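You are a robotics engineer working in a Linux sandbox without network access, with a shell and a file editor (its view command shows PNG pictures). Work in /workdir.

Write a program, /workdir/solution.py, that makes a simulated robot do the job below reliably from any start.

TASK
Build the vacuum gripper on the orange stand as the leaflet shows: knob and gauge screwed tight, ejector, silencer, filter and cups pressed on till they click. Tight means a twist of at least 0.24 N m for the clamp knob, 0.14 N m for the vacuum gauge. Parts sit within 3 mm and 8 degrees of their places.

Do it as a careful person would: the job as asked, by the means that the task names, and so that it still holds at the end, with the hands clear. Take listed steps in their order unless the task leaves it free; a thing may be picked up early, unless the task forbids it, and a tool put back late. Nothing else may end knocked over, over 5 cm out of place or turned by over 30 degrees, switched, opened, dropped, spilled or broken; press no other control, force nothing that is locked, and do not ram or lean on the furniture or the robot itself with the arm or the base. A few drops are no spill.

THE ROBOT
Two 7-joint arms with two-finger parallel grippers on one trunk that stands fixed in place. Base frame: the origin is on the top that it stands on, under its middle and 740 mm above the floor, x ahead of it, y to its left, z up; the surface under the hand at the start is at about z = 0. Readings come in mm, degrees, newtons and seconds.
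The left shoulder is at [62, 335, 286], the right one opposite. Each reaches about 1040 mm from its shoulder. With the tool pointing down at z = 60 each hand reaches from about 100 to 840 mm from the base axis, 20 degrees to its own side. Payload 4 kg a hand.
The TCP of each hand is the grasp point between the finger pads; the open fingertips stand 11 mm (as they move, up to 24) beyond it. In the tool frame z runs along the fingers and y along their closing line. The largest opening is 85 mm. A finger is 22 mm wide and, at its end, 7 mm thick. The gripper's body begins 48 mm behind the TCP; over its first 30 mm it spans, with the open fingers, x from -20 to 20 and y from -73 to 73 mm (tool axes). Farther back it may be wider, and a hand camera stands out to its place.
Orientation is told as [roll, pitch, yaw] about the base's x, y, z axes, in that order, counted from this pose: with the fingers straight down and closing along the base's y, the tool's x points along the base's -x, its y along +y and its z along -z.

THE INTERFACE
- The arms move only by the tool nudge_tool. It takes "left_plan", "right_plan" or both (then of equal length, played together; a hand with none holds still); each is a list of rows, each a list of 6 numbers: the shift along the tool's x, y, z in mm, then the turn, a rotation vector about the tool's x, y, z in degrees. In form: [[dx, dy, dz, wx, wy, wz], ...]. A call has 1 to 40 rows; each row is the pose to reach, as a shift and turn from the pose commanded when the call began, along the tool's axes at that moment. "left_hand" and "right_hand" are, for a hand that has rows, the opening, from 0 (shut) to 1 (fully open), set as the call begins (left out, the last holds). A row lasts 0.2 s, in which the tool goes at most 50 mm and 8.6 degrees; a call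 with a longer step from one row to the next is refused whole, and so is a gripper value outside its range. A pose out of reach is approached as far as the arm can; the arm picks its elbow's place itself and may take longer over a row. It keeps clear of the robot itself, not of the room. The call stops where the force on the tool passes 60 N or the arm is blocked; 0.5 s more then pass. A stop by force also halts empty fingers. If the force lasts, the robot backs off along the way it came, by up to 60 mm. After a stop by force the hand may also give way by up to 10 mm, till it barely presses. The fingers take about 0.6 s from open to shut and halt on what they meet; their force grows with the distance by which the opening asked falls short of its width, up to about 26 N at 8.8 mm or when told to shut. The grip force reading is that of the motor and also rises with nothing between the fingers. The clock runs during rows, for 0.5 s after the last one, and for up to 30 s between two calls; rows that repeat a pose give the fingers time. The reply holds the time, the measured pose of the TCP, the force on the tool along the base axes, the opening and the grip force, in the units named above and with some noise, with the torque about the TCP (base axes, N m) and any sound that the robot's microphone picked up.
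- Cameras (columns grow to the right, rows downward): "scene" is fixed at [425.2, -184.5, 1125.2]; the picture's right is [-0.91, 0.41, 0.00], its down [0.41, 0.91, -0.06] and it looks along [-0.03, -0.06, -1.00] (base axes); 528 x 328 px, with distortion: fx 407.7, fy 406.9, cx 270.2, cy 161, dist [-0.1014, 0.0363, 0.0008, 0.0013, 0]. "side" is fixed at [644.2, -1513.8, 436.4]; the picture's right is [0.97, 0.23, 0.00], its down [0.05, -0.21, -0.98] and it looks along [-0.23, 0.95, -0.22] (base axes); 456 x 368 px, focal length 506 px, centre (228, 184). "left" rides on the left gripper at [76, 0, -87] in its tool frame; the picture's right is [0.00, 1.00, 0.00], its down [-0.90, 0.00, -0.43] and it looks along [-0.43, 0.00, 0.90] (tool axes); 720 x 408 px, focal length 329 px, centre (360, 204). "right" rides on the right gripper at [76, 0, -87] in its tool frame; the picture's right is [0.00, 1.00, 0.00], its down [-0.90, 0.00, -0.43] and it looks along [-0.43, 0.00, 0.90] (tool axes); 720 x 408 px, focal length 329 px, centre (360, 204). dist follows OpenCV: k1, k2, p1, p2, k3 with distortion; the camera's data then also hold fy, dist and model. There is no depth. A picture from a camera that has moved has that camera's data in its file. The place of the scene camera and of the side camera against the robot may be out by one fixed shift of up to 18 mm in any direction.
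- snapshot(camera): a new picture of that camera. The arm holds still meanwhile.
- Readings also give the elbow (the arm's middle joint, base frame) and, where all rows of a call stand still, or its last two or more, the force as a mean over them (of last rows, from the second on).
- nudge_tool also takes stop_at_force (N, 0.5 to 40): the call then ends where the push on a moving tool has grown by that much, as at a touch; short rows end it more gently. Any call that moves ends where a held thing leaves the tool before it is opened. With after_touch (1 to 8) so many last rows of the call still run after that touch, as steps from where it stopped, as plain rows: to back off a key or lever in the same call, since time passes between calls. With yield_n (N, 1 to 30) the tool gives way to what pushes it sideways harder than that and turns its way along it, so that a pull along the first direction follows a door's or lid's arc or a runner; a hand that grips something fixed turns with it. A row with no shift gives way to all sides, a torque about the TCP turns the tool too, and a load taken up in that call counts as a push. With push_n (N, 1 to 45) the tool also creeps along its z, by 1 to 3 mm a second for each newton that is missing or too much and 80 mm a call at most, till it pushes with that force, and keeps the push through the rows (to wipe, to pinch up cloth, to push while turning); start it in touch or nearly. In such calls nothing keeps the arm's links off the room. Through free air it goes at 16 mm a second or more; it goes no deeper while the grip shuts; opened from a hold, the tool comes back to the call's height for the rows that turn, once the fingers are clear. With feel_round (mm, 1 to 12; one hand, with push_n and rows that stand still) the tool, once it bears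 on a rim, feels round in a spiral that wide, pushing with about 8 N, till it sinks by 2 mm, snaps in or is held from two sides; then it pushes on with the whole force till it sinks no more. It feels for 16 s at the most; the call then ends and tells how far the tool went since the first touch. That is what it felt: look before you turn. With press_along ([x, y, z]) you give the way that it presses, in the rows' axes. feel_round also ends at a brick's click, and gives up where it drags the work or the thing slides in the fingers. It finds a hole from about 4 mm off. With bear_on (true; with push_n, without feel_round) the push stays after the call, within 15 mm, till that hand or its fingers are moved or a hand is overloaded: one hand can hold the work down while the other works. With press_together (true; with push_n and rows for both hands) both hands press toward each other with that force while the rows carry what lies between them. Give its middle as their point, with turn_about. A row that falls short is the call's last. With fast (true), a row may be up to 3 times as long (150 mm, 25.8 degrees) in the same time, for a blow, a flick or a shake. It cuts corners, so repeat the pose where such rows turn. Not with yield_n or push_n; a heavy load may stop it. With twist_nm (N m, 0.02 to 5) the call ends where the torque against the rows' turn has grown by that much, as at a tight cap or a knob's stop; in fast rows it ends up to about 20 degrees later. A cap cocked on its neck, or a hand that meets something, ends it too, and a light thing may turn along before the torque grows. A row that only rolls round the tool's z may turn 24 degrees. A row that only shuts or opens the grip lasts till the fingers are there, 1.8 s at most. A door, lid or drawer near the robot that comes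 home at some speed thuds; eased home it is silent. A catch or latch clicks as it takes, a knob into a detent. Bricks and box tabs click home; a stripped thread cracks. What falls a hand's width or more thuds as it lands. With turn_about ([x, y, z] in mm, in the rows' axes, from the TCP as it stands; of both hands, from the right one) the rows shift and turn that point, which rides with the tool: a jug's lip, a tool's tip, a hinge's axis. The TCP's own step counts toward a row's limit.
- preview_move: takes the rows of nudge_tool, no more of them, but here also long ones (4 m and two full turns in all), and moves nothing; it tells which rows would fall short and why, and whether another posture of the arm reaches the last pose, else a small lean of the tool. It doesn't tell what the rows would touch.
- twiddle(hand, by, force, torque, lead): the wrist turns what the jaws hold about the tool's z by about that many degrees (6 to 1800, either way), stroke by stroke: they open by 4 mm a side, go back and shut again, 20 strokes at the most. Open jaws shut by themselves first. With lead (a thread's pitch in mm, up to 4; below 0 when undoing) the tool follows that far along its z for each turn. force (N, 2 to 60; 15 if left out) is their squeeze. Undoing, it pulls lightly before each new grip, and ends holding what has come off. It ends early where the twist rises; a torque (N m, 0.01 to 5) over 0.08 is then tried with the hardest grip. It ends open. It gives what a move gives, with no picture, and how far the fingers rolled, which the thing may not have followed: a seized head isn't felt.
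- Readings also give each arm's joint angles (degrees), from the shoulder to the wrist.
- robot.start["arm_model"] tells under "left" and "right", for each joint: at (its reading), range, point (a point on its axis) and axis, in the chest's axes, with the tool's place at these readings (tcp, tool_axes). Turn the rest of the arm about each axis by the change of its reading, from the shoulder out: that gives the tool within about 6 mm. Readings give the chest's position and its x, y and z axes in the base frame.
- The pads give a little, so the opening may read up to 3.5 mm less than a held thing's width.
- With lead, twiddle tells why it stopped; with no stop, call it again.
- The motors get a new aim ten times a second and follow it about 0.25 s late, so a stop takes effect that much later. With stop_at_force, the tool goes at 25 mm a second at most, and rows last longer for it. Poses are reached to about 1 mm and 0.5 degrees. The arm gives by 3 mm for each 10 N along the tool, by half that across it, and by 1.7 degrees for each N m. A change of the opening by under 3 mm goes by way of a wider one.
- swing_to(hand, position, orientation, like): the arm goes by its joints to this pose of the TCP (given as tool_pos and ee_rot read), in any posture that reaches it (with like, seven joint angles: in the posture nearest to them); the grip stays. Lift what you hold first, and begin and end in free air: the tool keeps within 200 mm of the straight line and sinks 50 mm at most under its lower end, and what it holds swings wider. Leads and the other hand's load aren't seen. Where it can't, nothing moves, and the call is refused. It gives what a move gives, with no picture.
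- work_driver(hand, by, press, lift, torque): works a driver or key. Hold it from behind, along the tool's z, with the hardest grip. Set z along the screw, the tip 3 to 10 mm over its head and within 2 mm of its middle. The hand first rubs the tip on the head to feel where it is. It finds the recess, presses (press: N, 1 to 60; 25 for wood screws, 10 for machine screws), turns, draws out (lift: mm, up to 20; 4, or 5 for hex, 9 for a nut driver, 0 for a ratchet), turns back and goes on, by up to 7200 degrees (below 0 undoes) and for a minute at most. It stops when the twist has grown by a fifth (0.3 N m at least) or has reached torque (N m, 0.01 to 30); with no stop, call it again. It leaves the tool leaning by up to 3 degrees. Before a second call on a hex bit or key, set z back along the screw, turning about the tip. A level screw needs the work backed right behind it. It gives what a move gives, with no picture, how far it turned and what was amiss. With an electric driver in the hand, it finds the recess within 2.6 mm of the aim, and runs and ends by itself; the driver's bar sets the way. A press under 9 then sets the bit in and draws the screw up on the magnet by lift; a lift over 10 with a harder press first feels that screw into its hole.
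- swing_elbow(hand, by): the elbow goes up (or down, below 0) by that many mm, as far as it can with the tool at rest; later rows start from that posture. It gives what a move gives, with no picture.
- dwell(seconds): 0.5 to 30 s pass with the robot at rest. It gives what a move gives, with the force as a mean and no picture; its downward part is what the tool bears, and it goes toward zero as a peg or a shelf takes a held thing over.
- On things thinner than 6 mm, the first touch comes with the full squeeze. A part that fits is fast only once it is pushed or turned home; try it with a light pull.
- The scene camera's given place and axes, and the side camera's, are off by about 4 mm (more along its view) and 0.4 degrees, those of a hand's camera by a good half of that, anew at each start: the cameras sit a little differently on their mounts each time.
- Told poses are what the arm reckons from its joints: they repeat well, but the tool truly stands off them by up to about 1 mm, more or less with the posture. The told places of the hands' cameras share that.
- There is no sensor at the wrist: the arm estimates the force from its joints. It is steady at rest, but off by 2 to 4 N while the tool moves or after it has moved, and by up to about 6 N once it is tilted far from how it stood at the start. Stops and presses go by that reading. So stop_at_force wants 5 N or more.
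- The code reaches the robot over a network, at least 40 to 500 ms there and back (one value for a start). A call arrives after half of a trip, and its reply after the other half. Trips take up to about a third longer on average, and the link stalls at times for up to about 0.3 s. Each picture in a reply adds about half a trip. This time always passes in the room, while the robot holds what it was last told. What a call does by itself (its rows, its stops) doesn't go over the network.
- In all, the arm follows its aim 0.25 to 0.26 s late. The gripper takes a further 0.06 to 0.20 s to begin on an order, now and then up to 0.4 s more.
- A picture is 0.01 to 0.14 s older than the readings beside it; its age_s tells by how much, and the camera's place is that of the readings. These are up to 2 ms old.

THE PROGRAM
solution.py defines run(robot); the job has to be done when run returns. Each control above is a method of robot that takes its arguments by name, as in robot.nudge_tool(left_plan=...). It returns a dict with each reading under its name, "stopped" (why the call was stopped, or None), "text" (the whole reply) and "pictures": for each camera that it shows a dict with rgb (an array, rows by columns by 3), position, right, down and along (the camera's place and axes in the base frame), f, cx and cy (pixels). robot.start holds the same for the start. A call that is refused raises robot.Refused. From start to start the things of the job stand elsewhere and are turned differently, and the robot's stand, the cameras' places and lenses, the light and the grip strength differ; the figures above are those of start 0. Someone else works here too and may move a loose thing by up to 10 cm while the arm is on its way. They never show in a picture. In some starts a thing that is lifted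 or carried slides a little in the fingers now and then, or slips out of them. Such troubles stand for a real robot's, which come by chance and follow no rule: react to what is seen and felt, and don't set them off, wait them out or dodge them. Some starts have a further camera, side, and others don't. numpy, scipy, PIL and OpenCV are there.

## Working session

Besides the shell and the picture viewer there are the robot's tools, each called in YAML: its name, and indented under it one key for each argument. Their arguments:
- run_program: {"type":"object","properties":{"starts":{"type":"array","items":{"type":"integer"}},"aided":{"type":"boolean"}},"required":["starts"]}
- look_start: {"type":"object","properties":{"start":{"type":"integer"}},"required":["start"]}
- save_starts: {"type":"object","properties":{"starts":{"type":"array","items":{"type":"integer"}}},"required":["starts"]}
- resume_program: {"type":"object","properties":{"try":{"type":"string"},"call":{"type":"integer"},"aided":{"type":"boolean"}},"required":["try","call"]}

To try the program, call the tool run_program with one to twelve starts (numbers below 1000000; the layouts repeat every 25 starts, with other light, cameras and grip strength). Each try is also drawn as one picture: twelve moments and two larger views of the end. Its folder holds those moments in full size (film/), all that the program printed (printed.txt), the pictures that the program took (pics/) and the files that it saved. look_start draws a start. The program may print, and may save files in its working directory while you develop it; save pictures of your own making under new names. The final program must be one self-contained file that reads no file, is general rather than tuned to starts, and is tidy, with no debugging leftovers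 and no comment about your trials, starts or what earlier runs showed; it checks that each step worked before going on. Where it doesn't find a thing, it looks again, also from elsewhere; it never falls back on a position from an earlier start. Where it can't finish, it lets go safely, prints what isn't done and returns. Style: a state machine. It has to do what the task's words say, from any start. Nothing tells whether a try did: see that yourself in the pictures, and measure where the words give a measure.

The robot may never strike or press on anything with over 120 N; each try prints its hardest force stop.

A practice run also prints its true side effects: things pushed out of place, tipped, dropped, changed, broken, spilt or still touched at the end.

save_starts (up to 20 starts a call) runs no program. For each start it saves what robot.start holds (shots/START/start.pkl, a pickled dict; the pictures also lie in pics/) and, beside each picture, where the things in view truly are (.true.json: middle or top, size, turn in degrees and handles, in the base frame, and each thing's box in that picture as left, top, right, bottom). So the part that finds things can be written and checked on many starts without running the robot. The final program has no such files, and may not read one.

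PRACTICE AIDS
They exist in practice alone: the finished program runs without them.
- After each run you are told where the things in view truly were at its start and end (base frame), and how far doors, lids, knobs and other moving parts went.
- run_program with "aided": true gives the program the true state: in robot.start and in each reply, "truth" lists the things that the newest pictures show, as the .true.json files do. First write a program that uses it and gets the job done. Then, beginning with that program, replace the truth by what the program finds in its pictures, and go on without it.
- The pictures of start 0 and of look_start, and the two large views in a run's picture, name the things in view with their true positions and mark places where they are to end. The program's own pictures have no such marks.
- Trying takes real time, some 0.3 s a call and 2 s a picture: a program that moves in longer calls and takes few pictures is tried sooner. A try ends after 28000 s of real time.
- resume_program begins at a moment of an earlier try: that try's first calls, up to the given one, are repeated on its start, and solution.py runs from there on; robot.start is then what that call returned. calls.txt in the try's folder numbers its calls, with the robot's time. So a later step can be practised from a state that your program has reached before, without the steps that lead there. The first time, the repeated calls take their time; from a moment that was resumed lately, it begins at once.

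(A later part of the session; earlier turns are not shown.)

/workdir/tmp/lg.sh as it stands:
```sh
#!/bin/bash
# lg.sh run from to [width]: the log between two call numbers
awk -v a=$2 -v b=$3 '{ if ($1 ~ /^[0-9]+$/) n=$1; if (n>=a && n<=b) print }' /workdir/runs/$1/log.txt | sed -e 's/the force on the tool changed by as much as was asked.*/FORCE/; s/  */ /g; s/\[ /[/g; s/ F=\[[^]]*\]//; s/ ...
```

run_program:
  starts: [400,403,404,405,406,407,408,409,410,411,412,414]
  aided: true

```text
start 400: the program ran to its end; ended at 1164 s after 441 calls; force stops 0; side effects: none; picture: runs/021_start400/film.png
truly, at the start (base frame, mm): adapter plate middle [319.0, -409.0, 6.0], turned 28.0 degrees; gripper frame middle [155.0, -92.0, 29.0], turned 5.0 degrees; washer middle [352.0, -322.0, 15.0], turned -41.0 degrees; stem sleeve middle [365.0, -139.0, 26.0], turned 89.0 degrees; stem sleeve middle [343.0, -17.0, 18.0], turned 80.0 degrees; stem sleeve middle [351.0, -195.0, 26.0], turned 156.0 degrees; stem sleeve middle [226.0, 166.0, 18.0], turned -135.0 degrees; clamp knob middle [549.0, -441.0, 8.0], turned 160.0 degrees; vacuum gauge middle [427.0, -374.0, 14.0], turned 57.0 degrees; ejector middle [388.0, -442.0, 17.0], turned 42.0 degrees; silencer middle [223.0, -225.0, 12.0], turned -78.0 degrees; air filter middle [460.0, -239.0, 16.0], turned -180.0 degrees; suction cup middle [566.0, -309.0, 23.0], turned -153.0 degrees; suction cup middle [685.0, -485.0, 14.0], turned 78.0 degrees; suction cup middle [518.0, -161.0, 14.0], turned -29.0 degrees; suction cup middle [608.0, -264.0, 23.0], turned 57.0 degrees
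truly, at the end (base frame, mm): adapter plate middle [390.0, -176.0, 46.0], turned -45.0 degrees; gripper frame middle [390.0, -175.0, 81.0], turned -45.0 degrees; washer middle [390.0, -176.0, 66.0], turned -41.0 degrees; stem sleeve middle [486.0, -203.0, 82.0], turned 61.0 degrees; stem sleeve middle [362.0, -79.0, 82.0], turned -85.0 degrees; stem sleeve middle [418.0, -270.0, 82.0], turned -69.0 degrees; stem sleeve middle [295.0, -147.0, 82.0], turned -128.0 degrees; clamp knob middle [390.0, -175.0, 76.0], turned 135.0 degrees; vacuum gauge middle [431.0, -216.0, 78.0], turned 62.0 degrees; ejector middle [358.0, -142.0, 81.0], turned 42.0 degrees; silencer middle [358.0, -142.0, 102.0], turned -78.0 degrees; air filter middle [328.0, -112.0, 80.0], turned 167.0 degrees; suction cup middle [362.0, -79.0, 114.0], turned 27.0 degrees; suction cup middle [294.0, -146.0, 114.0], turned 139.0 degrees; suction cup middle [486.0, -203.0, 114.0], turned -150.0 degrees; suction cup middle [418.0, -271.0, 114.0], turned -3.0 degrees
grasp: the fingers shut to 0 mm, which is not the air filter
The adapter plate is on.
The gripper frame is on.
The washer is on.
The clamp knob is on.
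The vacuum gauge is on.
The ejector is on.
The silencer is on.
The air filter is on.
The stem sleeve is on.
The stem sleeve is on.
The stem sleeve is on.
The stem sleeve is on.
The suction cup is on.
The suction cup is on.
The suction cup is on.
The suction cup is on.
The vacuum gripper is built.

start 403: the program ran to its end; ended at 1408 s after 535 calls; force stops 0; side effects: none; picture: runs/021_start403/film.png
truly, at the start (base frame, mm): adapter plate middle [190.0, -49.0, 6.0], turned -36.0 degrees; gripper frame middle [185.0, 159.0, 29.0], turned 82.0 degrees; washer middle [158.0, -128.0, 15.0], turned -92.0 degrees; stem sleeve middle [275.0, 375.0, 18.0], turned 161.0 degrees; stem sleeve middle [265.0, -25.0, 26.0], turned -80.0 degrees; stem sleeve middle [175.0, 321.0, 18.0], turned -63.0 degrees; stem sleeve middle [286.0, 124.0, 18.0], turned -80.0 degrees; clamp knob middle [234.0, -226.0, 8.0], turned -105.0 degrees; vacuum gauge middle [160.0, -245.0, 14.0], turned -48.0 degrees; ejector middle [366.0, -154.0, 17.0], turned 6.0 degrees; silencer middle [368.0, -242.0, 21.0], turned 35.0 degrees; air filter middle [252.0, -458.0, 16.0], turned 110.0 degrees; suction cup middle [182.0, -334.0, 14.0], turned 93.0 degrees; suction cup middle [455.0, -372.0, 14.0], turned 106.0 degrees; suction cup middle [332.0, -297.0, 23.0], turned -48.0 degrees; suction cup middle [389.0, -65.0, 14.0], turned 72.0 degrees
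truly, at the end (base frame, mm): adapter plate middle [302.0, -50.0, 46.0], turned -90.0 degrees; gripper frame middle [303.0, -50.0, 81.0], turned -90.0 degrees; washer middle [302.0, -50.0, 66.0], turned -92.0 degrees; stem sleeve middle [255.0, 38.0, 82.0], turned 159.0 degrees; stem sleeve middle [254.0, -137.0, 82.0], turned 99.0 degrees; stem sleeve middle [351.0, 38.0, 82.0], turned 162.0 degrees; stem sleeve middle [350.0, -138.0, 82.0], turned 126.0 degrees; clamp knob middle [302.0, -50.0, 76.0], turned -121.0 degrees; vacuum gauge middle [302.0, -108.0, 78.0], turned 60.0 degrees; ejector middle [303.0, -4.0, 81.0], turned 96.0 degrees; silencer middle [303.0, -4.0, 102.0], turned 35.0 degrees; air filter middle [303.0, 38.0, 80.0], turned 46.0 degrees; suction cup middle [255.0, 38.0, 114.0], turned 33.0 degrees; suction cup middle [350.0, -138.0, 114.0], turned -75.0 degrees; suction cup middle [254.0, -138.0, 114.0], turned -49.0 degrees; suction cup middle [351.0, 38.0, 114.0], turned -63.0 degrees
The adapter plate is on.
The gripper frame is on.
The washer is on.
The clamp knob is on.
The vacuum gauge is on.
The ejector is on.
The silencer is on.
The air filter is on.
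The stem sleeve is on.
The stem sleeve is on.
The stem sleeve is on.
The stem sleeve is on.
The suction cup is on.
The suction cup is on.
The suction cup is on.
The suction cup is on.
The vacuum gripper is built.

start 404: the program ran to its end; ended at 1206 s after 489 calls; force stops 0; side effects: none; picture: runs/021_start404/film.png
truly, at the start (base frame, mm): adapter plate middle [136.0, -196.0, 6.0], turned -82.0 degrees; gripper frame middle [156.0, 61.0, 29.0], turned -69.0 degrees; washer middle [252.0, -187.0, 15.0], turned -96.0 degrees; stem sleeve middle [482.0, 182.0, 18.0], turned 105.0 degrees; stem sleeve middle [355.0, 241.0, 27.0], turned -112.0 degrees; stem sleeve middle [265.0, 293.0, 18.0], turned 163.0 degrees; stem sleeve middle [448.0, -59.0, 18.0], turned 60.0 degrees; clamp knob middle [524.0, -446.0, 8.0], turned -157.0 degrees; vacuum gauge middle [179.0, -490.0, 14.0], turned 5.0 degrees; ejector middle [219.0, -94.0, 17.0], turned -138.0 degrees; silencer middle [416.0, -212.0, 12.0], turned 85.0 degrees; air filter middle [296.0, -272.0, 16.0], turned 8.0 degrees; suction cup middle [405.0, 16.0, 14.0], turned 45.0 degrees; suction cup middle [284.0, -456.0, 14.0], turned -140.0 degrees; suction cup middle [342.0, -194.0, 14.0], turned 122.0 degrees; suction cup middle [172.0, -318.0, 14.0], turned -140.0 degrees
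truly, at the end (base frame, mm): adapter plate middle [352.0, -100.0, 46.0], turned -90.0 degrees; gripper frame middle [353.0, -100.0, 81.0], turned -90.0 degrees; washer middle [352.0, -100.0, 66.0], turned -96.0 degrees; stem sleeve middle [401.0, -188.0, 82.0], turned -46.0 degrees; stem sleeve middle [401.0, -12.0, 82.0], turned 84.0 degrees; stem sleeve middle [304.0, -188.0, 82.0], turned -61.0 degrees; stem sleeve middle [305.0, -12.0, 82.0], turned 104.0 degrees; clamp knob middle [352.0, -100.0, 76.0], turned -173.0 degrees; vacuum gauge middle [353.0, -158.0, 78.0], turned 9.0 degrees; ejector middle [353.0, -54.0, 81.0], turned -153.0 degrees; silencer middle [353.0, -54.0, 102.0], turned 55.0 degrees; air filter middle [352.0, -12.0, 80.0], turned -112.0 degrees; suction cup middle [401.0, -188.0, 114.0], turned -135.0 degrees; suction cup middle [400.0, -12.0, 114.0], turned 25.0 degrees; suction cup middle [305.0, -188.0, 114.0], turned 70.0 degrees; suction cup middle [304.0, -12.0, 114.0], turned -140.0 degrees
approach: the suction cup isn't as it was
The adapter plate is on.
The gripper frame is on.
The washer is on.
The clamp knob is on.
The vacuum gauge is on.
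The ejector is on.
The silencer is on.
The air filter is on.
The stem sleeve is on.
The stem sleeve is on.
The stem sleeve is on.
The stem sleeve is on.
The suction cup is on.
The suction cup is on.
The suction cup is on.
The suction cup is on.
The vacuum gripper is built.

start 405: the program ran to its end; ended at 1586 s after 590 calls; force stops 0; side effects: none; picture: runs/021_start405/film.png
truly, at the start (base frame, mm): adapter plate middle [180.0, -146.0, 6.0], turned -16.0 degrees; gripper frame middle [225.0, 239.0, 29.0], turned -88.0 degrees; washer middle [256.0, -185.0, 15.0], turned -80.0 degrees; stem sleeve middle [195.0, -55.0, 18.0], turned -62.0 degrees; stem sleeve middle [434.0, 2.0, 18.0], turned -159.0 degrees; stem sleeve middle [251.0, -78.0, 18.0], turned 19.0 degrees; stem sleeve middle [313.0, -120.0, 26.0], turned -130.0 degrees; clamp knob middle [129.0, -47.0, 8.0], turned -119.0 degrees; vacuum gauge middle [414.0, -443.0, 23.0], turned -23.0 degrees; ejector middle [470.0, -512.0, 17.0], turned -34.0 degrees; silencer middle [371.0, -213.0, 12.0], turned -50.0 degrees; air filter middle [95.0, -215.0, 16.0], turned -2.0 degrees; suction cup middle [234.0, -274.0, 14.0], turned 126.0 degrees; suction cup middle [322.0, -35.0, 12.0], turned -109.0 degrees; suction cup middle [487.0, -224.0, 14.0], turned 105.0 degrees; suction cup middle [242.0, -469.0, 14.0], turned -163.0 degrees
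truly, at the end (base frame, mm): adapter plate middle [352.0, -100.0, 46.0], turned -90.0 degrees; gripper frame middle [352.0, -100.0, 81.0], turned -90.0 degrees; washer middle [352.0, -101.0, 66.0], turned -80.0 degrees; stem sleeve middle [400.0, -12.0, 82.0], turned -18.0 degrees; stem sleeve middle [305.0, -13.0, 82.0], turned 110.0 degrees; stem sleeve middle [400.0, -188.0, 82.0], turned -69.0 degrees; stem sleeve middle [304.0, -189.0, 82.0], turned -114.0 degrees; clamp knob middle [352.0, -100.0, 76.0], turned -140.0 degrees; vacuum gauge middle [352.0, -158.0, 78.0], turned 147.0 degrees; ejector middle [352.0, -54.0, 81.0], turned -79.0 degrees; silencer middle [352.0, -54.0, 102.0], turned -21.0 degrees; air filter middle [352.0, -12.0, 80.0], turned -148.0 degrees; suction cup middle [304.0, -188.0, 114.0], turned 126.0 degrees; suction cup middle [304.0, -12.0, 114.0], turned -90.0 degrees; suction cup middle [400.0, -188.0, 114.0], turned 165.0 degrees; suction cup middle [400.0, -12.0, 114.0], turned 1.0 degrees
The adapter plate is on.
The gripper frame is on.
The washer is on.
The clamp knob is on.
The vacuum gauge is on.
The ejector is on.
The silencer is on.
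carry: the air filter has slipped out of the fingers
The air filter is on.
carry: the left arm didn't get there: stopped (left hand): the held thing left the tool; the commanded pose is now the measured one
The stem sleeve is on.
The stem sleeve is on.
The stem sleeve is on.
The stem sleeve is on.
carry: the left arm didn't get there: stopped (left hand): the held thing left the tool; the commanded pose is now the measured one
The suction cup is on.
The suction cup is on.
The suction cup is on.
The suction cup is on.
The vacuum gripper is built.

start 406: the program ran to its end; ended at 1307 s after 479 calls; force stops 0; side effects: none; picture: runs/021_start406/film.png
truly, at the start (base frame, mm): adapter plate middle [341.0, -51.0, 6.0], turned 108.0 degrees; gripper frame middle [197.0, 293.0, 29.0], turned -88.0 degrees; washer middle [109.0, -55.0, 15.0], turned -118.0 degrees; stem sleeve middle [18.0, 109.0, 18.0], turned -50.0 degrees; stem sleeve middle [299.0, 162.0, 18.0], turned -143.0 degrees; stem sleeve middle [223.0, 103.0, 18.0], turned 40.0 degrees; stem sleeve middle [135.0, 35.0, 18.0], turned -130.0 degrees; clamp knob middle [318.0, 92.0, 8.0], turned -93.0 degrees; vacuum gauge middle [277.0, -398.0, 14.0], turned 82.0 degrees; ejector middle [315.0, -257.0, 26.0], turned -172.0 degrees; silencer middle [172.0, -62.0, 12.0], turned -172.0 degrees; air filter middle [270.0, -327.0, 25.0], turned -153.0 degrees; suction cup middle [89.0, 117.0, 14.0], turned 132.0 degrees; suction cup middle [143.0, -170.0, 14.0], turned -173.0 degrees; suction cup middle [327.0, -103.0, 14.0], turned -60.0 degrees; suction cup middle [410.0, -267.0, 14.0], turned -54.0 degrees
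truly, at the end (base frame, mm): adapter plate middle [252.0, -1.0, 46.0], turned -90.0 degrees; gripper frame middle [252.0, 1.0, 81.0], turned -90.0 degrees; washer middle [252.0, 0.0, 66.0], turned -118.0 degrees; stem sleeve middle [205.0, 88.0, 82.0], turned 155.0 degrees; stem sleeve middle [300.0, -87.0, 82.0], turned 67.0 degrees; stem sleeve middle [204.0, -87.0, 82.0], turned -96.0 degrees; stem sleeve middle [301.0, 88.0, 82.0], turned 81.0 degrees; clamp knob middle [252.0, 0.0, 76.0], turned -21.0 degrees; vacuum gauge middle [252.0, -57.0, 78.0], turned -45.0 degrees; ejector middle [252.0, 47.0, 81.0], turned 13.0 degrees; silencer middle [252.0, 47.0, 102.0], turned -172.0 degrees; air filter middle [253.0, 89.0, 80.0], turned -167.0 degrees; suction cup middle [301.0, 89.0, 114.0], turned -17.0 degrees; suction cup middle [205.0, 89.0, 114.0], turned -53.0 degrees; suction cup middle [300.0, -87.0, 114.0], turned 119.0 degrees; suction cup middle [204.0, -87.0, 114.0], turned -114.0 degrees
The adapter plate is on.
The gripper frame is on.
The washer is on.
The clamp knob is on.
grasp: the fingers shut to 0 mm, which is not the vacuum gauge
The vacuum gauge is on.
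The ejector isn't home yet.
The ejector is on.
The silencer is on.
The air filter is on.
The stem sleeve is on.
The stem sleeve is on.
The stem sleeve is on.
The stem sleeve is on.
The suction cup is on.
The suction cup is on.
The suction cup is on.
The suction cup is on.
The vacuum gripper is built.

start 407: the program ran to its end; ended at 1227 s after 508 calls; force stops 0; side effects: none; picture: runs/021_start407/film.png
truly, at the start (base frame, mm): adapter plate middle [213.0, -107.0, 6.0], turned -67.0 degrees; gripper frame middle [236.0, 77.0, 29.0], turned 116.0 degrees; washer middle [251.0, -199.0, 15.0], turned -95.0 degrees; stem sleeve middle [374.0, 267.0, 18.0], turned 32.0 degrees; stem sleeve middle [282.0, -94.0, 18.0], turned -138.0 degrees; stem sleeve middle [436.0, -18.0, 8.0], turned 88.0 degrees; stem sleeve middle [345.0, -88.0, 18.0], turned 172.0 degrees; clamp knob middle [289.0, -479.0, 8.0], turned -132.0 degrees; vacuum gauge middle [529.0, -483.0, 14.0], turned -11.0 degrees; ejector middle [273.0, -295.0, 17.0], turned 169.0 degrees; silencer middle [389.0, -293.0, 12.0], turned 52.0 degrees; air filter middle [393.0, -354.0, 25.0], turned -92.0 degrees; suction cup middle [452.0, -144.0, 14.0], turned 92.0 degrees; suction cup middle [447.0, -208.0, 14.0], turned -10.0 degrees; suction cup middle [254.0, -560.0, 14.0], turned 180.0 degrees; suction cup middle [408.0, -432.0, 23.0], turned -122.0 degrees
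truly, at the end (base frame, mm): adapter plate middle [352.0, -200.0, 46.0], turned -90.0 degrees; gripper frame middle [352.0, -200.0, 81.0], turned -90.0 degrees; washer middle [352.0, -200.0, 66.0], turned -95.0 degrees; stem sleeve middle [304.0, -287.0, 82.0], turned -4.0 degrees; stem sleeve middle [401.0, -112.0, 82.0], turned 83.0 degrees; stem sleeve middle [305.0, -112.0, 82.0], turned 67.0 degrees; stem sleeve middle [400.0, -288.0, 82.0], turned -43.0 degrees; clamp knob middle [352.0, -200.0, 76.0], turned -163.0 degrees; vacuum gauge middle [352.0, -258.0, 78.0], turned 143.0 degrees; ejector middle [352.0, -154.0, 81.0], turned 169.0 degrees; silencer middle [352.0, -154.0, 102.0], turned -128.0 degrees; air filter middle [353.0, -112.0, 80.0], turned -75.0 degrees; suction cup middle [400.0, -288.0, 114.0], turned 77.0 degrees; suction cup middle [305.0, -112.0, 114.0], turned -10.0 degrees; suction cup middle [401.0, -112.0, 114.0], turned 138.0 degrees; suction cup middle [304.0, -288.0, 114.0], turned 13.0 degrees
The adapter plate is on.
The gripper frame is on.
The washer is on.
The clamp knob is on.
The vacuum gauge is on.
The ejector is on.
The silencer is on.
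The air filter is on.
The stem sleeve is on.
The stem sleeve is on.
The stem sleeve is on.
carry: there is no clear way for the left arm
The stem sleeve is on.
The suction cup is on.
The suction cup is on.
carry: the right arm didn't get there: stopped (right hand): the held thing left the tool; the commanded pose is now the measured one
The suction cup is on.
The suction cup is on.
The vacuum gripper is built.

start 408: the program ran to its end; ended at 1162 s after 468 calls; force stops 0; side effects: none; picture: runs/021_start408/film.png
truly, at the start (base frame, mm): adapter plate middle [200.0, -378.0, 6.0], turned -121.0 degrees; gripper frame middle [166.0, 146.0, 29.0], turned 40.0 degrees; washer middle [207.0, -283.0, 15.0], turned -61.0 degrees; stem sleeve middle [210.0, -99.0, 18.0], turned 132.0 degrees; stem sleeve middle [575.0, 216.0, 18.0], turned 134.0 degrees; stem sleeve middle [339.0, 322.0, 18.0], turned 23.0 degrees; stem sleeve middle [270.0, -183.0, 26.0], turned 171.0 degrees; clamp knob middle [178.0, -172.0, 8.0], turned -2.0 degrees; vacuum gauge middle [311.0, -253.0, 14.0], turned -176.0 degrees; ejector middle [124.0, -33.0, 17.0], turned 128.0 degrees; silencer middle [412.0, -95.0, 12.0], turned 179.0 degrees; air filter middle [397.0, -267.0, 16.0], turned -66.0 degrees; suction cup middle [97.0, -241.0, 14.0], turned -49.0 degrees; suction cup middle [456.0, -562.0, 14.0], turned 71.0 degrees; suction cup middle [322.0, -318.0, 23.0], turned -147.0 degrees; suction cup middle [202.0, -456.0, 14.0], turned 129.0 degrees
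truly, at the end (base frame, mm): adapter plate middle [302.0, -150.0, 46.0], turned -90.0 degrees; gripper frame middle [302.0, -150.0, 81.0], turned -90.0 degrees; washer middle [302.0, -150.0, 66.0], turned -61.0 degrees; stem sleeve middle [255.0, -238.0, 82.0], turned -5.0 degrees; stem sleeve middle [254.0, -63.0, 82.0], turned 135.0 degrees; stem sleeve middle [350.0, -62.0, 82.0], turned 24.0 degrees; stem sleeve middle [350.0, -238.0, 82.0], turned 20.0 degrees; clamp knob middle [302.0, -150.0, 76.0], turned -20.0 degrees; vacuum gauge middle [302.0, -208.0, 78.0], turned -36.0 degrees; ejector middle [302.0, -104.0, 81.0], turned 38.0 degrees; silencer middle [302.0, -104.0, 102.0], turned 179.0 degrees; air filter middle [302.0, -62.0, 80.0], turned -66.0 degrees; suction cup middle [350.0, -238.0, 114.0], turned 71.0 degrees; suction cup middle [350.0, -62.0, 114.0], turned 71.0 degrees; suction cup middle [254.0, -238.0, 114.0], turned 78.0 degrees; suction cup middle [254.0, -62.0, 114.0], turned 174.0 degrees
The adapter plate is on.
The gripper frame is on.
The washer is on.
The clamp knob is on.
The vacuum gauge is on.
The ejector is on.
The silencer is on.
The air filter is on.
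The stem sleeve is on.
The stem sleeve is on.
The stem sleeve is on.
The stem sleeve is on.
The suction cup is on.
The suction cup is on.
The suction cup is on.
The suction cup is on.
The vacuum gripper is built.

start 409: the program ran to its end; ended at 1457 s after 593 calls; force stops 0; side effects: none; picture: runs/021_start409/film.png
truly, at the start (base frame, mm): adapter plate middle [331.0, -92.0, 6.0], turned -114.0 degrees; gripper frame middle [237.0, 186.0, 29.0], turned -16.0 degrees; washer middle [210.0, -291.0, 15.0], turned -83.0 degrees; stem sleeve middle [405.0, -76.0, 18.0], turned 167.0 degrees; stem sleeve middle [459.0, -39.0, 18.0], turned 18.0 degrees; stem sleeve middle [272.0, 18.0, 18.0], turned 108.0 degrees; stem sleeve middle [245.0, -169.0, 18.0], turned 92.0 degrees; clamp knob middle [167.0, -211.0, 8.0], turned -1.0 degrees; vacuum gauge middle [238.0, -483.0, 14.0], turned 128.0 degrees; ejector middle [467.0, -349.0, 11.0], turned 88.0 degrees; silencer middle [283.0, -302.0, 12.0], turned 34.0 degrees; air filter middle [419.0, -555.0, 10.0], turned 177.0 degrees; suction cup middle [255.0, -589.0, 14.0], turned -120.0 degrees; suction cup middle [438.0, -264.0, 14.0], turned 121.0 degrees; suction cup middle [536.0, -445.0, 14.0], turned -6.0 degrees; suction cup middle [221.0, -363.0, 14.0], turned 27.0 degrees
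truly, at the end (base frame, mm): adapter plate middle [352.0, -200.0, 46.0], turned -90.0 degrees; gripper frame middle [352.0, -200.0, 81.0], turned -90.0 degrees; washer middle [353.0, -200.0, 66.0], turned -83.0 degrees; stem sleeve middle [400.0, -113.0, 82.0], turned -8.0 degrees; stem sleeve middle [400.0, -288.0, 82.0], turned -117.0 degrees; stem sleeve middle [305.0, -288.0, 82.0], turned 48.0 degrees; stem sleeve middle [304.0, -112.0, 82.0], turned -41.0 degrees; clamp knob middle [352.0, -200.0, 76.0], turned -17.0 degrees; vacuum gauge middle [352.0, -258.0, 78.0], turned -137.0 degrees; ejector middle [352.0, -154.0, 81.0], turned -165.0 degrees; silencer middle [352.0, -154.0, 102.0], turned 35.0 degrees; air filter middle [352.0, -112.0, 80.0], turned -135.0 degrees; suction cup middle [305.0, -288.0, 114.0], turned 15.0 degrees; suction cup middle [401.0, -288.0, 114.0], turned -17.0 degrees; suction cup middle [304.0, -112.0, 114.0], turned 90.0 degrees; suction cup middle [400.0, -112.0, 114.0], turned -167.0 degrees
The adapter plate is on.
carry: the right arm didn't get there: stopped (right hand): the held thing left the tool; the commanded pose is now the measured one
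The gripper frame is on.
The washer is on.
The clamp knob is on.
The vacuum gauge is on.
The ejector is on.
The silencer is on.
The air filter is on.
The stem sleeve is on.
The stem sleeve is on.
The stem sleeve is on.
The stem sleeve is on.
The suction cup is on.
The suction cup is on.
carry: the right arm didn't get there: stopped (right hand): the held thing left the tool; the commanded pose is now the measured one
The suction cup is on.
The suction cup is on.
The vacuum gripper is built.

start 410: the program ran to its end; ended at 1353 s after 555 calls; force stops 0; side effects: none; picture: runs/021_start410/film.png
truly, at the start (base frame, mm): adapter plate middle [388.0, -287.0, 6.0], turned 120.0 degrees; gripper frame middle [213.0, 133.0, 29.0], turned -165.0 degrees; washer middle [249.0, -300.0, 15.0], turned -86.0 degrees; stem sleeve middle [279.0, -72.0, 18.0], turned -112.0 degrees; stem sleeve middle [393.0, -181.0, 26.0], turned 65.0 degrees; stem sleeve middle [213.0, -68.0, 18.0], turned 178.0 degrees; stem sleeve middle [319.0, -232.0, 26.0], turned -110.0 degrees; clamp knob middle [236.0, -157.0, 8.0], turned -73.0 degrees; vacuum gauge middle [331.0, -634.0, 14.0], turned -122.0 degrees; ejector middle [273.0, -234.0, 17.0], turned 104.0 degrees; silencer middle [580.0, -520.0, 12.0], turned 178.0 degrees; air filter middle [179.0, -277.0, 16.0], turned 0.0 degrees; suction cup middle [283.0, -438.0, 14.0], turned -140.0 degrees; suction cup middle [442.0, -187.0, 14.0], turned -153.0 degrees; suction cup middle [148.0, -417.0, 14.0], turned -145.0 degrees; suction cup middle [479.0, -444.0, 14.0], turned 161.0 degrees
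truly, at the end (base frame, mm): adapter plate middle [351.0, -200.0, 46.0], turned -90.0 degrees; gripper frame middle [353.0, -200.0, 81.0], turned -90.0 degrees; washer middle [352.0, -201.0, 66.0], turned -87.0 degrees; stem sleeve middle [304.0, -112.0, 82.0], turned -111.0 degrees; stem sleeve middle [305.0, -288.0, 82.0], turned 33.0 degrees; stem sleeve middle [401.0, -112.0, 82.0], turned -32.0 degrees; stem sleeve middle [401.0, -287.0, 82.0], turned 68.0 degrees; clamp knob middle [352.0, -200.0, 76.0], turned -89.0 degrees; vacuum gauge middle [353.0, -258.0, 78.0], turned 50.0 degrees; ejector middle [352.0, -154.0, 81.0], turned -151.0 degrees; silencer middle [352.0, -154.0, 102.0], turned 177.0 degrees; air filter middle [352.0, -112.0, 80.0], turned -135.0 degrees; suction cup middle [304.0, -112.0, 114.0], turned -91.0 degrees; suction cup middle [305.0, -288.0, 114.0], turned -154.0 degrees; suction cup middle [400.0, -112.0, 114.0], turned 155.0 degrees; suction cup middle [401.0, -288.0, 114.0], turned -4.0 degrees
The adapter plate is on.
The gripper frame is on.
approach: the washer isn't as it was
The washer is on.
The clamp knob is on.
The vacuum gauge is on.
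The ejector is on.
The silencer is on.
The air filter is on.
The stem sleeve is on.
The stem sleeve is on.
The stem sleeve is on.
The stem sleeve is on.
The suction cup is on.
The suction cup is on.
carry: the left arm didn't get there: stopped (left hand): the held thing left the tool; the commanded pose is now the measured one
The suction cup is on.
carry: there is no clear way for the left arm
The suction cup is on.
The vacuum gripper is built.

start 411: the program ran to its end; ended at 1583 s after 537 calls; force stops 0; side effects: none; picture: runs/021_start411/film.png
truly, at the start (base frame, mm): adapter plate middle [162.0, -135.0, 6.0], turned 57.0 degrees; gripper frame middle [123.0, 182.0, 29.0], turned 173.0 degrees; washer middle [178.0, -276.0, 15.0], turned -64.0 degrees; stem sleeve middle [218.0, -68.0, 18.0], turned -124.0 degrees; stem sleeve middle [354.0, -42.0, 18.0], turned -40.0 degrees; stem sleeve middle [409.0, -38.0, 18.0], turned -34.0 degrees; stem sleeve middle [431.0, 301.0, 18.0], turned -140.0 degrees; clamp knob middle [213.0, -437.0, 8.0], turned -153.0 degrees; vacuum gauge middle [475.0, -546.0, 14.0], turned 165.0 degrees; ejector middle [241.0, -225.0, 11.0], turned 164.0 degrees; silencer middle [402.0, -552.0, 12.0], turned 42.0 degrees; air filter middle [452.0, -406.0, 16.0], turned -76.0 degrees; suction cup middle [273.0, -253.0, 14.0], turned -62.0 degrees; suction cup middle [400.0, -170.0, 14.0], turned -68.0 degrees; suction cup middle [440.0, -476.0, 14.0], turned -104.0 degrees; suction cup middle [131.0, -451.0, 14.0], turned -171.0 degrees
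truly, at the end (base frame, mm): adapter plate middle [302.0, -150.0, 46.0], turned -90.0 degrees; gripper frame middle [302.0, -150.0, 81.0], turned -90.0 degrees; washer middle [302.0, -150.0, 66.0], turned 74.0 degrees; stem sleeve middle [255.0, -238.0, 82.0], turned -125.0 degrees; stem sleeve middle [350.0, -237.0, 82.0], turned 110.0 degrees; stem sleeve middle [351.0, -62.0, 82.0], turned 176.0 degrees; stem sleeve middle [255.0, -62.0, 82.0], turned -81.0 degrees; clamp knob middle [302.0, -150.0, 76.0], turned -140.0 degrees; vacuum gauge middle [302.0, -208.0, 78.0], turned -24.0 degrees; ejector middle [302.0, -104.0, 81.0], turned -171.0 degrees; silencer middle [302.0, -104.0, 102.0], turned 42.0 degrees; air filter middle [303.0, -62.0, 80.0], turned -91.0 degrees; suction cup middle [254.0, -238.0, 114.0], turned -62.0 degrees; suction cup middle [350.0, -238.0, 114.0], turned 142.0 degrees; suction cup middle [351.0, -62.0, 114.0], turned -104.0 degrees; suction cup middle [255.0, -62.0, 114.0], turned -126.0 degrees
The adapter plate is on.
The gripper frame is on.
The washer is on.
The clamp knob is on.
The vacuum gauge is on.
The ejector is on.
The silencer is on.
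The air filter is on.
The stem sleeve is on.
The stem sleeve is on.
The stem sleeve is on.
The stem sleeve is on.
The suction cup is on.
The suction cup is on.
The suction cup is on.
The suction cup is on.
The vacuum gripper is built.

start 412: the program ran to its end; ended at 1513 s after 536 calls; force stops 0; side effects: none; picture: runs/021_start412/film.png
truly, at the start (base frame, mm): adapter plate middle [386.0, 67.0, 6.0], turned -19.0 degrees; gripper frame middle [155.0, 145.0, 29.0], turned 177.0 degrees; washer middle [247.0, -207.0, 15.0], turned -107.0 degrees; stem sleeve middle [371.0, 181.0, 27.0], turned 179.0 degrees; stem sleeve middle [448.0, -145.0, 18.0], turned -136.0 degrees; stem sleeve middle [267.0, 7.0, 18.0], turned -89.0 degrees; stem sleeve middle [451.0, 359.0, 18.0], turned 143.0 degrees; clamp knob middle [193.0, -342.0, 8.0], turned 171.0 degrees; vacuum gauge middle [485.0, -549.0, 14.0], turned -149.0 degrees; ejector middle [389.0, -291.0, 26.0], turned -27.0 degrees; silencer middle [116.0, -406.0, 12.0], turned -128.0 degrees; air filter middle [566.0, -397.0, 16.0], turned -8.0 degrees; suction cup middle [318.0, -539.0, 14.0], turned 97.0 degrees; suction cup middle [405.0, -29.0, 14.0], turned 35.0 degrees; suction cup middle [289.0, -362.0, 14.0], turned 167.0 degrees; suction cup middle [518.0, -307.0, 14.0], turned -46.0 degrees
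truly, at the end (base frame, mm): adapter plate middle [353.0, -100.0, 46.0], turned -90.0 degrees; gripper frame middle [352.0, -100.0, 81.0], turned -90.0 degrees; washer middle [353.0, -100.0, 66.0], turned -105.0 degrees; stem sleeve middle [304.0, -188.0, 82.0], turned 120.0 degrees; stem sleeve middle [399.0, -188.0, 82.0], turned 89.0 degrees; stem sleeve middle [401.0, -12.0, 82.0], turned -90.0 degrees; stem sleeve middle [305.0, -12.0, 82.0], turned 7.0 degrees; clamp knob middle [352.0, -100.0, 76.0], turned 134.0 degrees; vacuum gauge middle [352.0, -158.0, 78.0], turned 21.0 degrees; ejector middle [352.0, -54.0, 81.0], turned 33.0 degrees; silencer middle [352.0, -54.0, 102.0], turned -128.0 degrees; air filter middle [353.0, -12.0, 80.0], turned 7.0 degrees; suction cup middle [304.0, -188.0, 114.0], turned 37.0 degrees; suction cup middle [305.0, -12.0, 114.0], turned -62.0 degrees; suction cup middle [401.0, -13.0, 114.0], turned -14.0 degrees; suction cup middle [400.0, -189.0, 114.0], turned 148.0 degrees
grasp: the fingers shut to 0 mm, which is not the suction cup
The adapter plate is on.
The gripper frame is on.
carry: the washer has slipped out of the fingers
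verify: the washer isn't at its place
The washer is on.
The clamp knob is on.
The vacuum gauge is on.
The ejector is on.
The silencer is on.
The air filter is on.
The stem sleeve is on.
The stem sleeve is on.
The stem sleeve is on.
The stem sleeve is on.
The suction cup is on.
The suction cup is on.
The suction cup is on.
The suction cup is on.
The vacuum gripper is built.

start 414: the program ran to its end; ended at 1183 s after 469 calls; force stops 0; side effects: none; picture: runs/021_start414/film.png
truly, at the start (base frame, mm): adapter plate middle [186.0, 40.0, 6.0], turned -161.0 degrees; gripper frame middle [238.0, 211.0, 29.0], turned 74.0 degrees; washer middle [220.0, -171.0, 15.0], turned -105.0 degrees; stem sleeve middle [466.0, -50.0, 18.0], turned 70.0 degrees; stem sleeve middle [236.0, -7.0, 8.0], turned 27.0 degrees; stem sleeve middle [430.0, -171.0, 18.0], turned 40.0 degrees; stem sleeve middle [448.0, 297.0, 27.0], turned 139.0 degrees; clamp knob middle [345.0, -26.0, 8.0], turned -58.0 degrees; vacuum gauge middle [306.0, -383.0, 14.0], turned 131.0 degrees; ejector middle [258.0, -255.0, 17.0], turned -84.0 degrees; silencer middle [440.0, -525.0, 12.0], turned 122.0 degrees; air filter middle [311.0, -191.0, 16.0], turned 68.0 degrees; suction cup middle [86.0, -138.0, 14.0], turned 168.0 degrees; suction cup middle [282.0, -491.0, 14.0], turned 140.0 degrees; suction cup middle [512.0, -322.0, 14.0], turned 7.0 degrees; suction cup middle [380.0, -383.0, 23.0], turned -122.0 degrees
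truly, at the end (base frame, mm): adapter plate middle [352.0, -100.0, 46.0], turned -90.0 degrees; gripper frame middle [352.0, -100.0, 81.0], turned -90.0 degrees; washer middle [352.0, -100.0, 66.0], turned -105.0 degrees; stem sleeve middle [400.0, -188.0, 82.0], turned -111.0 degrees; stem sleeve middle [305.0, -12.0, 82.0], turned -172.0 degrees; stem sleeve middle [304.0, -188.0, 82.0], turned 39.0 degrees; stem sleeve middle [401.0, -13.0, 82.0], turned -54.0 degrees; clamp knob middle [352.0, -100.0, 76.0], turned 103.0 degrees; vacuum gauge middle [352.0, -158.0, 78.0], turned 137.0 degrees; ejector middle [352.0, -54.0, 81.0], turned -105.0 degrees; silencer middle [352.0, -54.0, 102.0], turned 122.0 degrees; air filter middle [352.0, -12.0, 80.0], turned 83.0 degrees; suction cup middle [401.0, -188.0, 114.0], turned 168.0 degrees; suction cup middle [304.0, -12.0, 114.0], turned -175.0 degrees; suction cup middle [305.0, -188.0, 114.0], turned 141.0 degrees; suction cup middle [400.0, -12.0, 114.0], turned 148.0 degrees
The adapter plate is on.
The gripper frame is on.
The washer is on.
The clamp knob is on.
The vacuum gauge is on.
The ejector isn't home yet.
The ejector is on.
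The silencer is on.
The air filter is on.
The stem sleeve is on.
The stem sleeve is on.
The stem sleeve is on.
The stem sleeve is on.
The suction cup is on.
The suction cup is on.
The suction cup is on.
The suction cup is on.
The vacuum gripper is built.
```

```bash
cd /workdir; cp solution.py tmp/sol_021.py; cp -r src tmp/src_021; python3 tmp/rep.py 021 | sed 's/shares.*//' | cut -c1-110
```

```text
021_start400 clicks 7 twiddle --T-T moves 4 
     102 grasp: the fingers shut to 0 mm, which is not the air filter
     396 feel  is now the measured one
     435 feel  is now the measured one
021_start403 clicks 7 twiddle --T-T moves 7 
     474 SLID suction cup [ 1.5 -0.1 -2.1 0. -4.4 -0. ]
     475 feel  is now the measured one
021_start404 clicks 7 twiddle --T-T moves 6 
     43 approach: the suction cup isn't as it was
     229 SLID vacuum gauge [ 1.2 -0.3 -1.2 -0. -5.6 -0. ]
     232 SLID vacuum gauge [-1.9 -0. 0.4 -0. 2.2 -0. ]
     233 feel  is now the measured one
     332 SLID stem sleeve [-0.3 0. 2.6 0. 0.2 0. ]
     408 feel  is now the measured one
021_start405 clicks 7 twiddle --T-T moves 8 
     176 SLID clamp knob [ 2.4 0. -2.1 -0. 0.2 0. ]
     260 SLID air filter [ 1.8 0. -2.2 -0. -1. 0. ]
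     274 carry: the air filter has slipped out of the fingers
     320 carry: the left arm didn't get there: stopped (left hand): the he
     416 heard thud | stopped (left hand): the held thing left t
     416 carry: the left arm didn't get there: stopped (left hand): the he
     527 carry: REFUSED
     564 SLID suction cup [ 3.9 0. -0.8 0. -11. 0. ]
021_start406 clicks 7 twiddle --T-T moves 3 
     221 grasp: the fingers shut to 0 mm, which is not the vacuum gauge
     270 SLID ejector [ 4.1 0. -2.9 -0. -4.8 -0. ]
     282 PRINT The ejector isn't home yet.
021_start407 clicks 7 twiddle --T-T moves 6 
     294 SLID air filter [ 0.5 0. -3. -0. 0.3 -0. ]
     331 SLID stem sleeve [ 1.9 0. -2.1 -0. -1. -0. ]
     334 SLID stem sleeve [ 2. 0. -2.2 -0.1 -1. 0. ]
     369 carry: REFUSED
     370 carry: REFUSED
     371 carry: REFUSED
     372 carry: REFUSED
     373 carry: REFUSED
     374 carry: REFUSED
     374 carry: there is no clear way for the left arm
     450 carry: the right arm didn't get there: stopped (right hand): the 
021_start408 clicks 7 twiddle --T-T moves 6 
     89 carry: REFUSED
     346 SLID stem sleeve [ 4. 0. -0.6 -0. -6.1 -0. ]
     402 feel  is now the measured one
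021_start409 clicks 7 twiddle --T-T moves 9 
     90 carry: REFUSED
     92 carry: REFUSED
     96 SLID ejector [ 2.8 -0. -1.5 0. -10.2 0. ]
     151 carry: the right arm didn't get there: stopped (right hand): the 
     281 SLID ejector [ 0.1 0. -2.6 0. 2.9 0. ]
     304 feel  is now the measured one
     364 feel  is now the measured one
     490 heard thud | stopped (right hand): the held thing left 
     490 carry: the right arm didn't get there: stopped (right hand): the 
021_start410 clicks 7 twiddle --T-T moves 7 
     131 SLID gripper frame [ 0.7 -0. -4.3 0. 0.1 0. ]
     142 approach: the washer isn't as it was
     282 feel  is now the measured one
     433 heard thud | stopped (left hand): the held thing left t
     433 carry: the left arm didn't get there: stopped (left hand): the he
     449 approach: REFUSED
     519 carry: REFUSED
     521 carry: REFUSED
     522 carry: REFUSED
     523 carry: REFUSED
     525 carry: REFUSED
     526 carry: REFUSED
     526 carry: there is no clear way for the left arm
021_start411 clicks 7 twiddle --T-T moves 8 
     306 SLID ejector [ 8.5 0.1 -7.2 0. -12.4 0. ]
     530 feel  is now the measured one
021_start412 clicks 7 twiddle --T-T moves 5 
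     78 grasp: the fingers shut to 0 mm, which is not the suction cup
     142 heard thud
     142 carry: the washer has slipped out of the fingers
     150 verify: the washer isn't at its place
     194 SLID clamp knob [ 2.4 -0. -1.9 0. -0.4 -0. ]
     261 feel  is now the measured one
     322 feel  is now the measured one
     398 feel  is now the measured one
     487 carry: REFUSED
021_start414 clicks 7 twiddle --T-T moves 5 
     245 PRINT The ejector isn't home yet.
     291 feel  is now the measured one
```

```bash
cd /workdir; tmp/lg.sh 021_start414 235 254 150; echo; tmp/lg.sh 021_start406 270 290 150 | grep -v picture; echo; tmp/lg.sh 021_start407 363 382 330 | grep -v picture | sed -E 's/([0-9]+\.[0-9])[0-9]+/\1/g'
```

```text
 235 nudge l {'stop_at_force': 8} p=[352.4 -54.8 100.7] r=[-0.1 0. 119.8] w=21.6 stopped in row 6 (left hand): FORCE
 height 6.237591401629814 clicked False
== press (step 5, call 235)
 236 nudge l {'stop_at_force': 8} p=[352.5 -54.9 94.6] r=[-0.1 0. 119.8] w=21.6 stopped in row 5 (left hand): FORCE
 237 nudge l {'stop_at_force': 8} p=[352.5 -54.9 94.6] r=[-0.1 0. 119.8] w=21.6 stopped in row 4 (left hand): FORCE
 238 nudge l {'left_hand': 0.39} p=[352.4 -54.7 94.2] r=[-0.1 0. 119.8] w=32.8 
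== verify (step 5, call 238)
 239 nudge l p=[352.1 -54.7 150.4] r=[-0.1 0. 119.8] w=32.8 
 240 nudge l {'left_hand': 0.66} p=[352.1 -54.7 150.4] r=[-0.1 0. 119.8] w=55.6 
 241 picture 45 left verify
 measure ejector share 0.87 height 0.9
 242 swing l p=[352.1 -54.3 165.6] r=[-0.1 0. 50. ] w=55.6 [51. 31. -3. 92. 2. 57. 76.] 
 243 picture 46 left verify
 measure ejector share 0.92 height 0.6
 244 swing l p=[352.4 -54. 166.1] r=[0.2 -0.1 -170.4] w=55.6 [53. 31. 0. 92. -0. 57. -62.] 
 245 picture 47 left verify
 measure ejector share 0.89 height 0.5
== retake (step 5, call 245)
 PRINT The ejector isn't home yet.
 246 swing l p=[352. -54.3 164.8] r=[0. -0.1 119.9] w=55.6 [51. 32. -2. 91. 2. 57. 6.] 
 247 nudge l p=[351.9 -54. 144.8] r=[0. -0.1 119.9] w=55.6 
 248 nudge l {'left_hand': 0.39} p=[351.8 -54. 144.8] r=[0. -0.1 119.9] w=32.8 
 249 nudge l {'stop_at_force': 8} p=[352.3 -54.1 94.9] r=[0. -0.1 119.9] w=32.8 
 250 nudge l {'left_hand': 0} p=[352.3 -54.2 95.1] r=[0. -0.1 119.9] w=21.1 
== insert (step 5, call 250)
 251 nudge l {'stop_at_force': 8} p=[352.2 -54.4 93.8] r=[0. -0.1 119.9] w=21.1 heard: snap
 height -0.4210955491249422 clicked True
== press (step 5, call 251)
 252 nudge l {'left_hand': 0.39} p=[352.2 -54.4 93.7] r=[0. -0.1 119.9] w=32.8 
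== verify (step 5, call 252)
 253 nudge l p=[352.6 -53.9 147.4] r=[0. -0.1 120. ] w=32.8 
 254 nudge l {'left_hand': 0.66} p=[352.6 -53.9 147.3] r=[0. -0.1 120. ] w=55.6 

 SLID ejector [4.1 0. -2.9 -0. -4.8 -0. ]
 271 nudge l p=[253.5 43.3 110.7] r=[-0.1 -4.9 104.9] w=21.6 
 hold [4.1 0. -2.9 -0. -4.8 -0. ] seat [252.6 46.6 64.2] -90.2
== insert (step 5, call 271)
 272 nudge l {'stop_at_force': 8} p=[253.7 42.7 102.3] r=[-0.1 -4.9 104.9] w=21.6 stopped in row 6 (left hand): FORCE
 height 5.142091210934552 clicked False
== press (step 5, call 272)
 273 nudge l {'stop_at_force': 8} p=[253.7 42.7 102. ] r=[-0.1 -4.9 104.9] w=21.6 stopped in row 3 (left hand): FORCE
 274 nudge l {'stop_at_force': 8} p=[253.7 42.5 101.9] r=[-0.1 -4.9 104.9] w=21.6 stopped in row 3 (left hand): FORCE
 275 nudge l {'left_hand': 0.39} p=[253.7 42.5 101.8] r=[-0.1 -4.9 104.9] w=32.9 
== verify (step 5, call 275)
 276 nudge l p=[253.8 42.3 150.2] r=[-0.1 -4.8 104.9] w=32.9 
 277 nudge l {'left_hand': 0.66} p=[253.8 42.4 150.1] r=[-0.1 -4.9 104.9] w=55.6 
 measure ejector share 0.84 height 0.5
 279 swing l p=[252.9 46.3 164.8] r=[0.3 0. 35. ] w=55.6 [53. 16. -3. 117. 1. 47. 88.] 
 measure ejector share 0.93 height 0.4
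 281 swing l p=[252.6 46.2 165. ] r=[0.1 0.1 175. ] w=55.6 [56. 16. 0. 118. -0. 46. -50.] 
 measure ejector share 0.84 height 0.6
== retake (step 5, call 282)
 PRINT The ejector isn't home yet.
 283 swing l p=[252.6 46.5 164.6] r=[-0.2 0. 104.9] w=55.6 [54. 16. -2. 118. 1. 46. 18.] 
 284 nudge l p=[252.2 46.8 144.9] r=[-0.2 -0.1 104.9] w=55.6 
 285 nudge l {'left_hand': 0.39} p=[252.2 46.8 145. ] r=[-0.2 0. 104.9] w=32.9 
 286 nudge l {'stop_at_force': 8} p=[252.7 46.2 94.7] r=[-0.2 0. 104.9] w=32.9 
 287 nudge l {'left_hand': 0} p=[252.7 46.2 94.8] r=[-0.2 0. 104.9] w=22.1 
== insert (step 5, call 287)
 288 nudge l {'stop_at_force': 8} p=[252.3 45.9 93.6] r=[-0.1 -0.1 104.9] w=22.1 heard: snap
 height -0.6457363042675013 clicked True
== press (step 5, call 288)
 289 nudge l {'left_hand': 0.39} p=[252.3 45.9 93.6] r=[-0.2 0. 104.9] w=32.9 
== verify (step 5, call 289)
 290 nudge l p=[252.7 46.5 148.5] r=[-0.2 0. 104.9] w=32.9 

== choose (step 11, call 363)
 plan left sleeve[436 -16 9]t90q0.9 slant 40 open 32 gap 10 -> [450. -60. 0.1] cpu 3.2
== grasp (step 11, call 363)
 364 nudge l {'left_hand': 0.3} p=[422.3 -15.3 76. ] r=[0.1 49.9 178.3] w=31.9 
 365 nudge l {'stop_at_force': 8} p=[422.8 -15.9 26.2] r=[0.1 49.9 178.3] w=31.9 
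 366 nudge l {'left_hand': 0} p=[422.8 -15.9 26.1] r=[0.1 49.9 178.3] w=16.8 
 367 nudge l p=[422.4 -15.5 38.3] r=[0.1 49.9 178.3] w=16.8 
== carry (step 11, call 367)
 368 nudge l p=[422. -15.9 88.4] r=[0.2 49.9 178.4] w=16.4 
369 swing_to {'hand': 'left', 'position': [372.4, 18.4, 130], 'orientation': [20.7, -14.0, -121.5], 'like': [37.0, 21.4, 0, 126.3, -48.9, 14.6, -52.2]} REFUSED swing_to was refused: 
370 swing_to {'hand': 'left', 'position': [474.8, 179.6, 130], 'orientation': [20.7, -14.0, -96.5], 'like': [12.0, 21.4, 0, 126.3, -48.9, 14.6, -52.2]} REFUSED swing_to was refused: i
371 swing_to {'hand': 'left', 'position': [390.2, 210.3, 170], 'orientation': [20.7, -14.0, -96.5], 'like': [9.0, 6.2, 0, 137.3, -40.4, 18.9, -58.4]} REFUSED swing_to was refused: it fo
372 swing_to {'hand': 'left', 'position': [308.7, 82.0, 170], 'orientation': [20.7, -14.0, -121.5], 'like': [34.0, 6.2, 0, 137.3, -40.4, 18.9, -58.4]} REFUSED swing_to was refused: it 
373 swing_to {'hand': 'left', 'position': [474.8, 179.6, 170], 'orientation': [20.7, -14.0, -96.5], 'like': [12.0, 16.1, 0, 123.3, -31.9, 21.1, -70.0]} REFUSED swing_to was refused: it 
374 swing_to {'hand': 'left', 'position': [372.4, 18.4, 170], 'orientation': [20.7, -14.0, -121.5], 'like': [37.0, 16.1, 0, 123.3, -31.9, 21.1, -70.0]} REFUSED swing_to was refused: it
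 TROUBLE there is no clear way for the left arm
 PRINT carry: there is no clear way for the left arm
== recover (step 11, call 374)
 375 nudge l p=[422.1 -16. 97.6] r=[0.2 49.9 178.4] w=16.4 
== carry (step 11, call 375)
 376 swing l p=[423.4 168.6 130.2] r=[26.5 15.1 -129.5] w=16.4 [32. 17. 1. 140. -57. -11. -19.] 
 377 swing l p=[459.2 -24.9 136.9] r=[0. -40.1 -121.8] w=16.4 [20. 46. 1. 86. -44. 66. -53.] 
 378 nudge l p=[458.5 -25.1 76.5] r=[0. -40.1 -121.8] w=16.4 
== set_down (step 11, call 378)
 380 nudge l p=[459.7 -25. 45.3] r=[0. -40.1 -121.8] w=16.4 
 381 nudge l {'stop_at_force': 6} p=[459.2 -25. 32.2] r=[0. -40. -121.8] w=16.4 stopped in row 7 (left hand): FORCE
 382 nudge l {'left_hand': 0.3} p=[459.1 -25. 32.2] r=[0. -40. -121.8] w=28.8 
```

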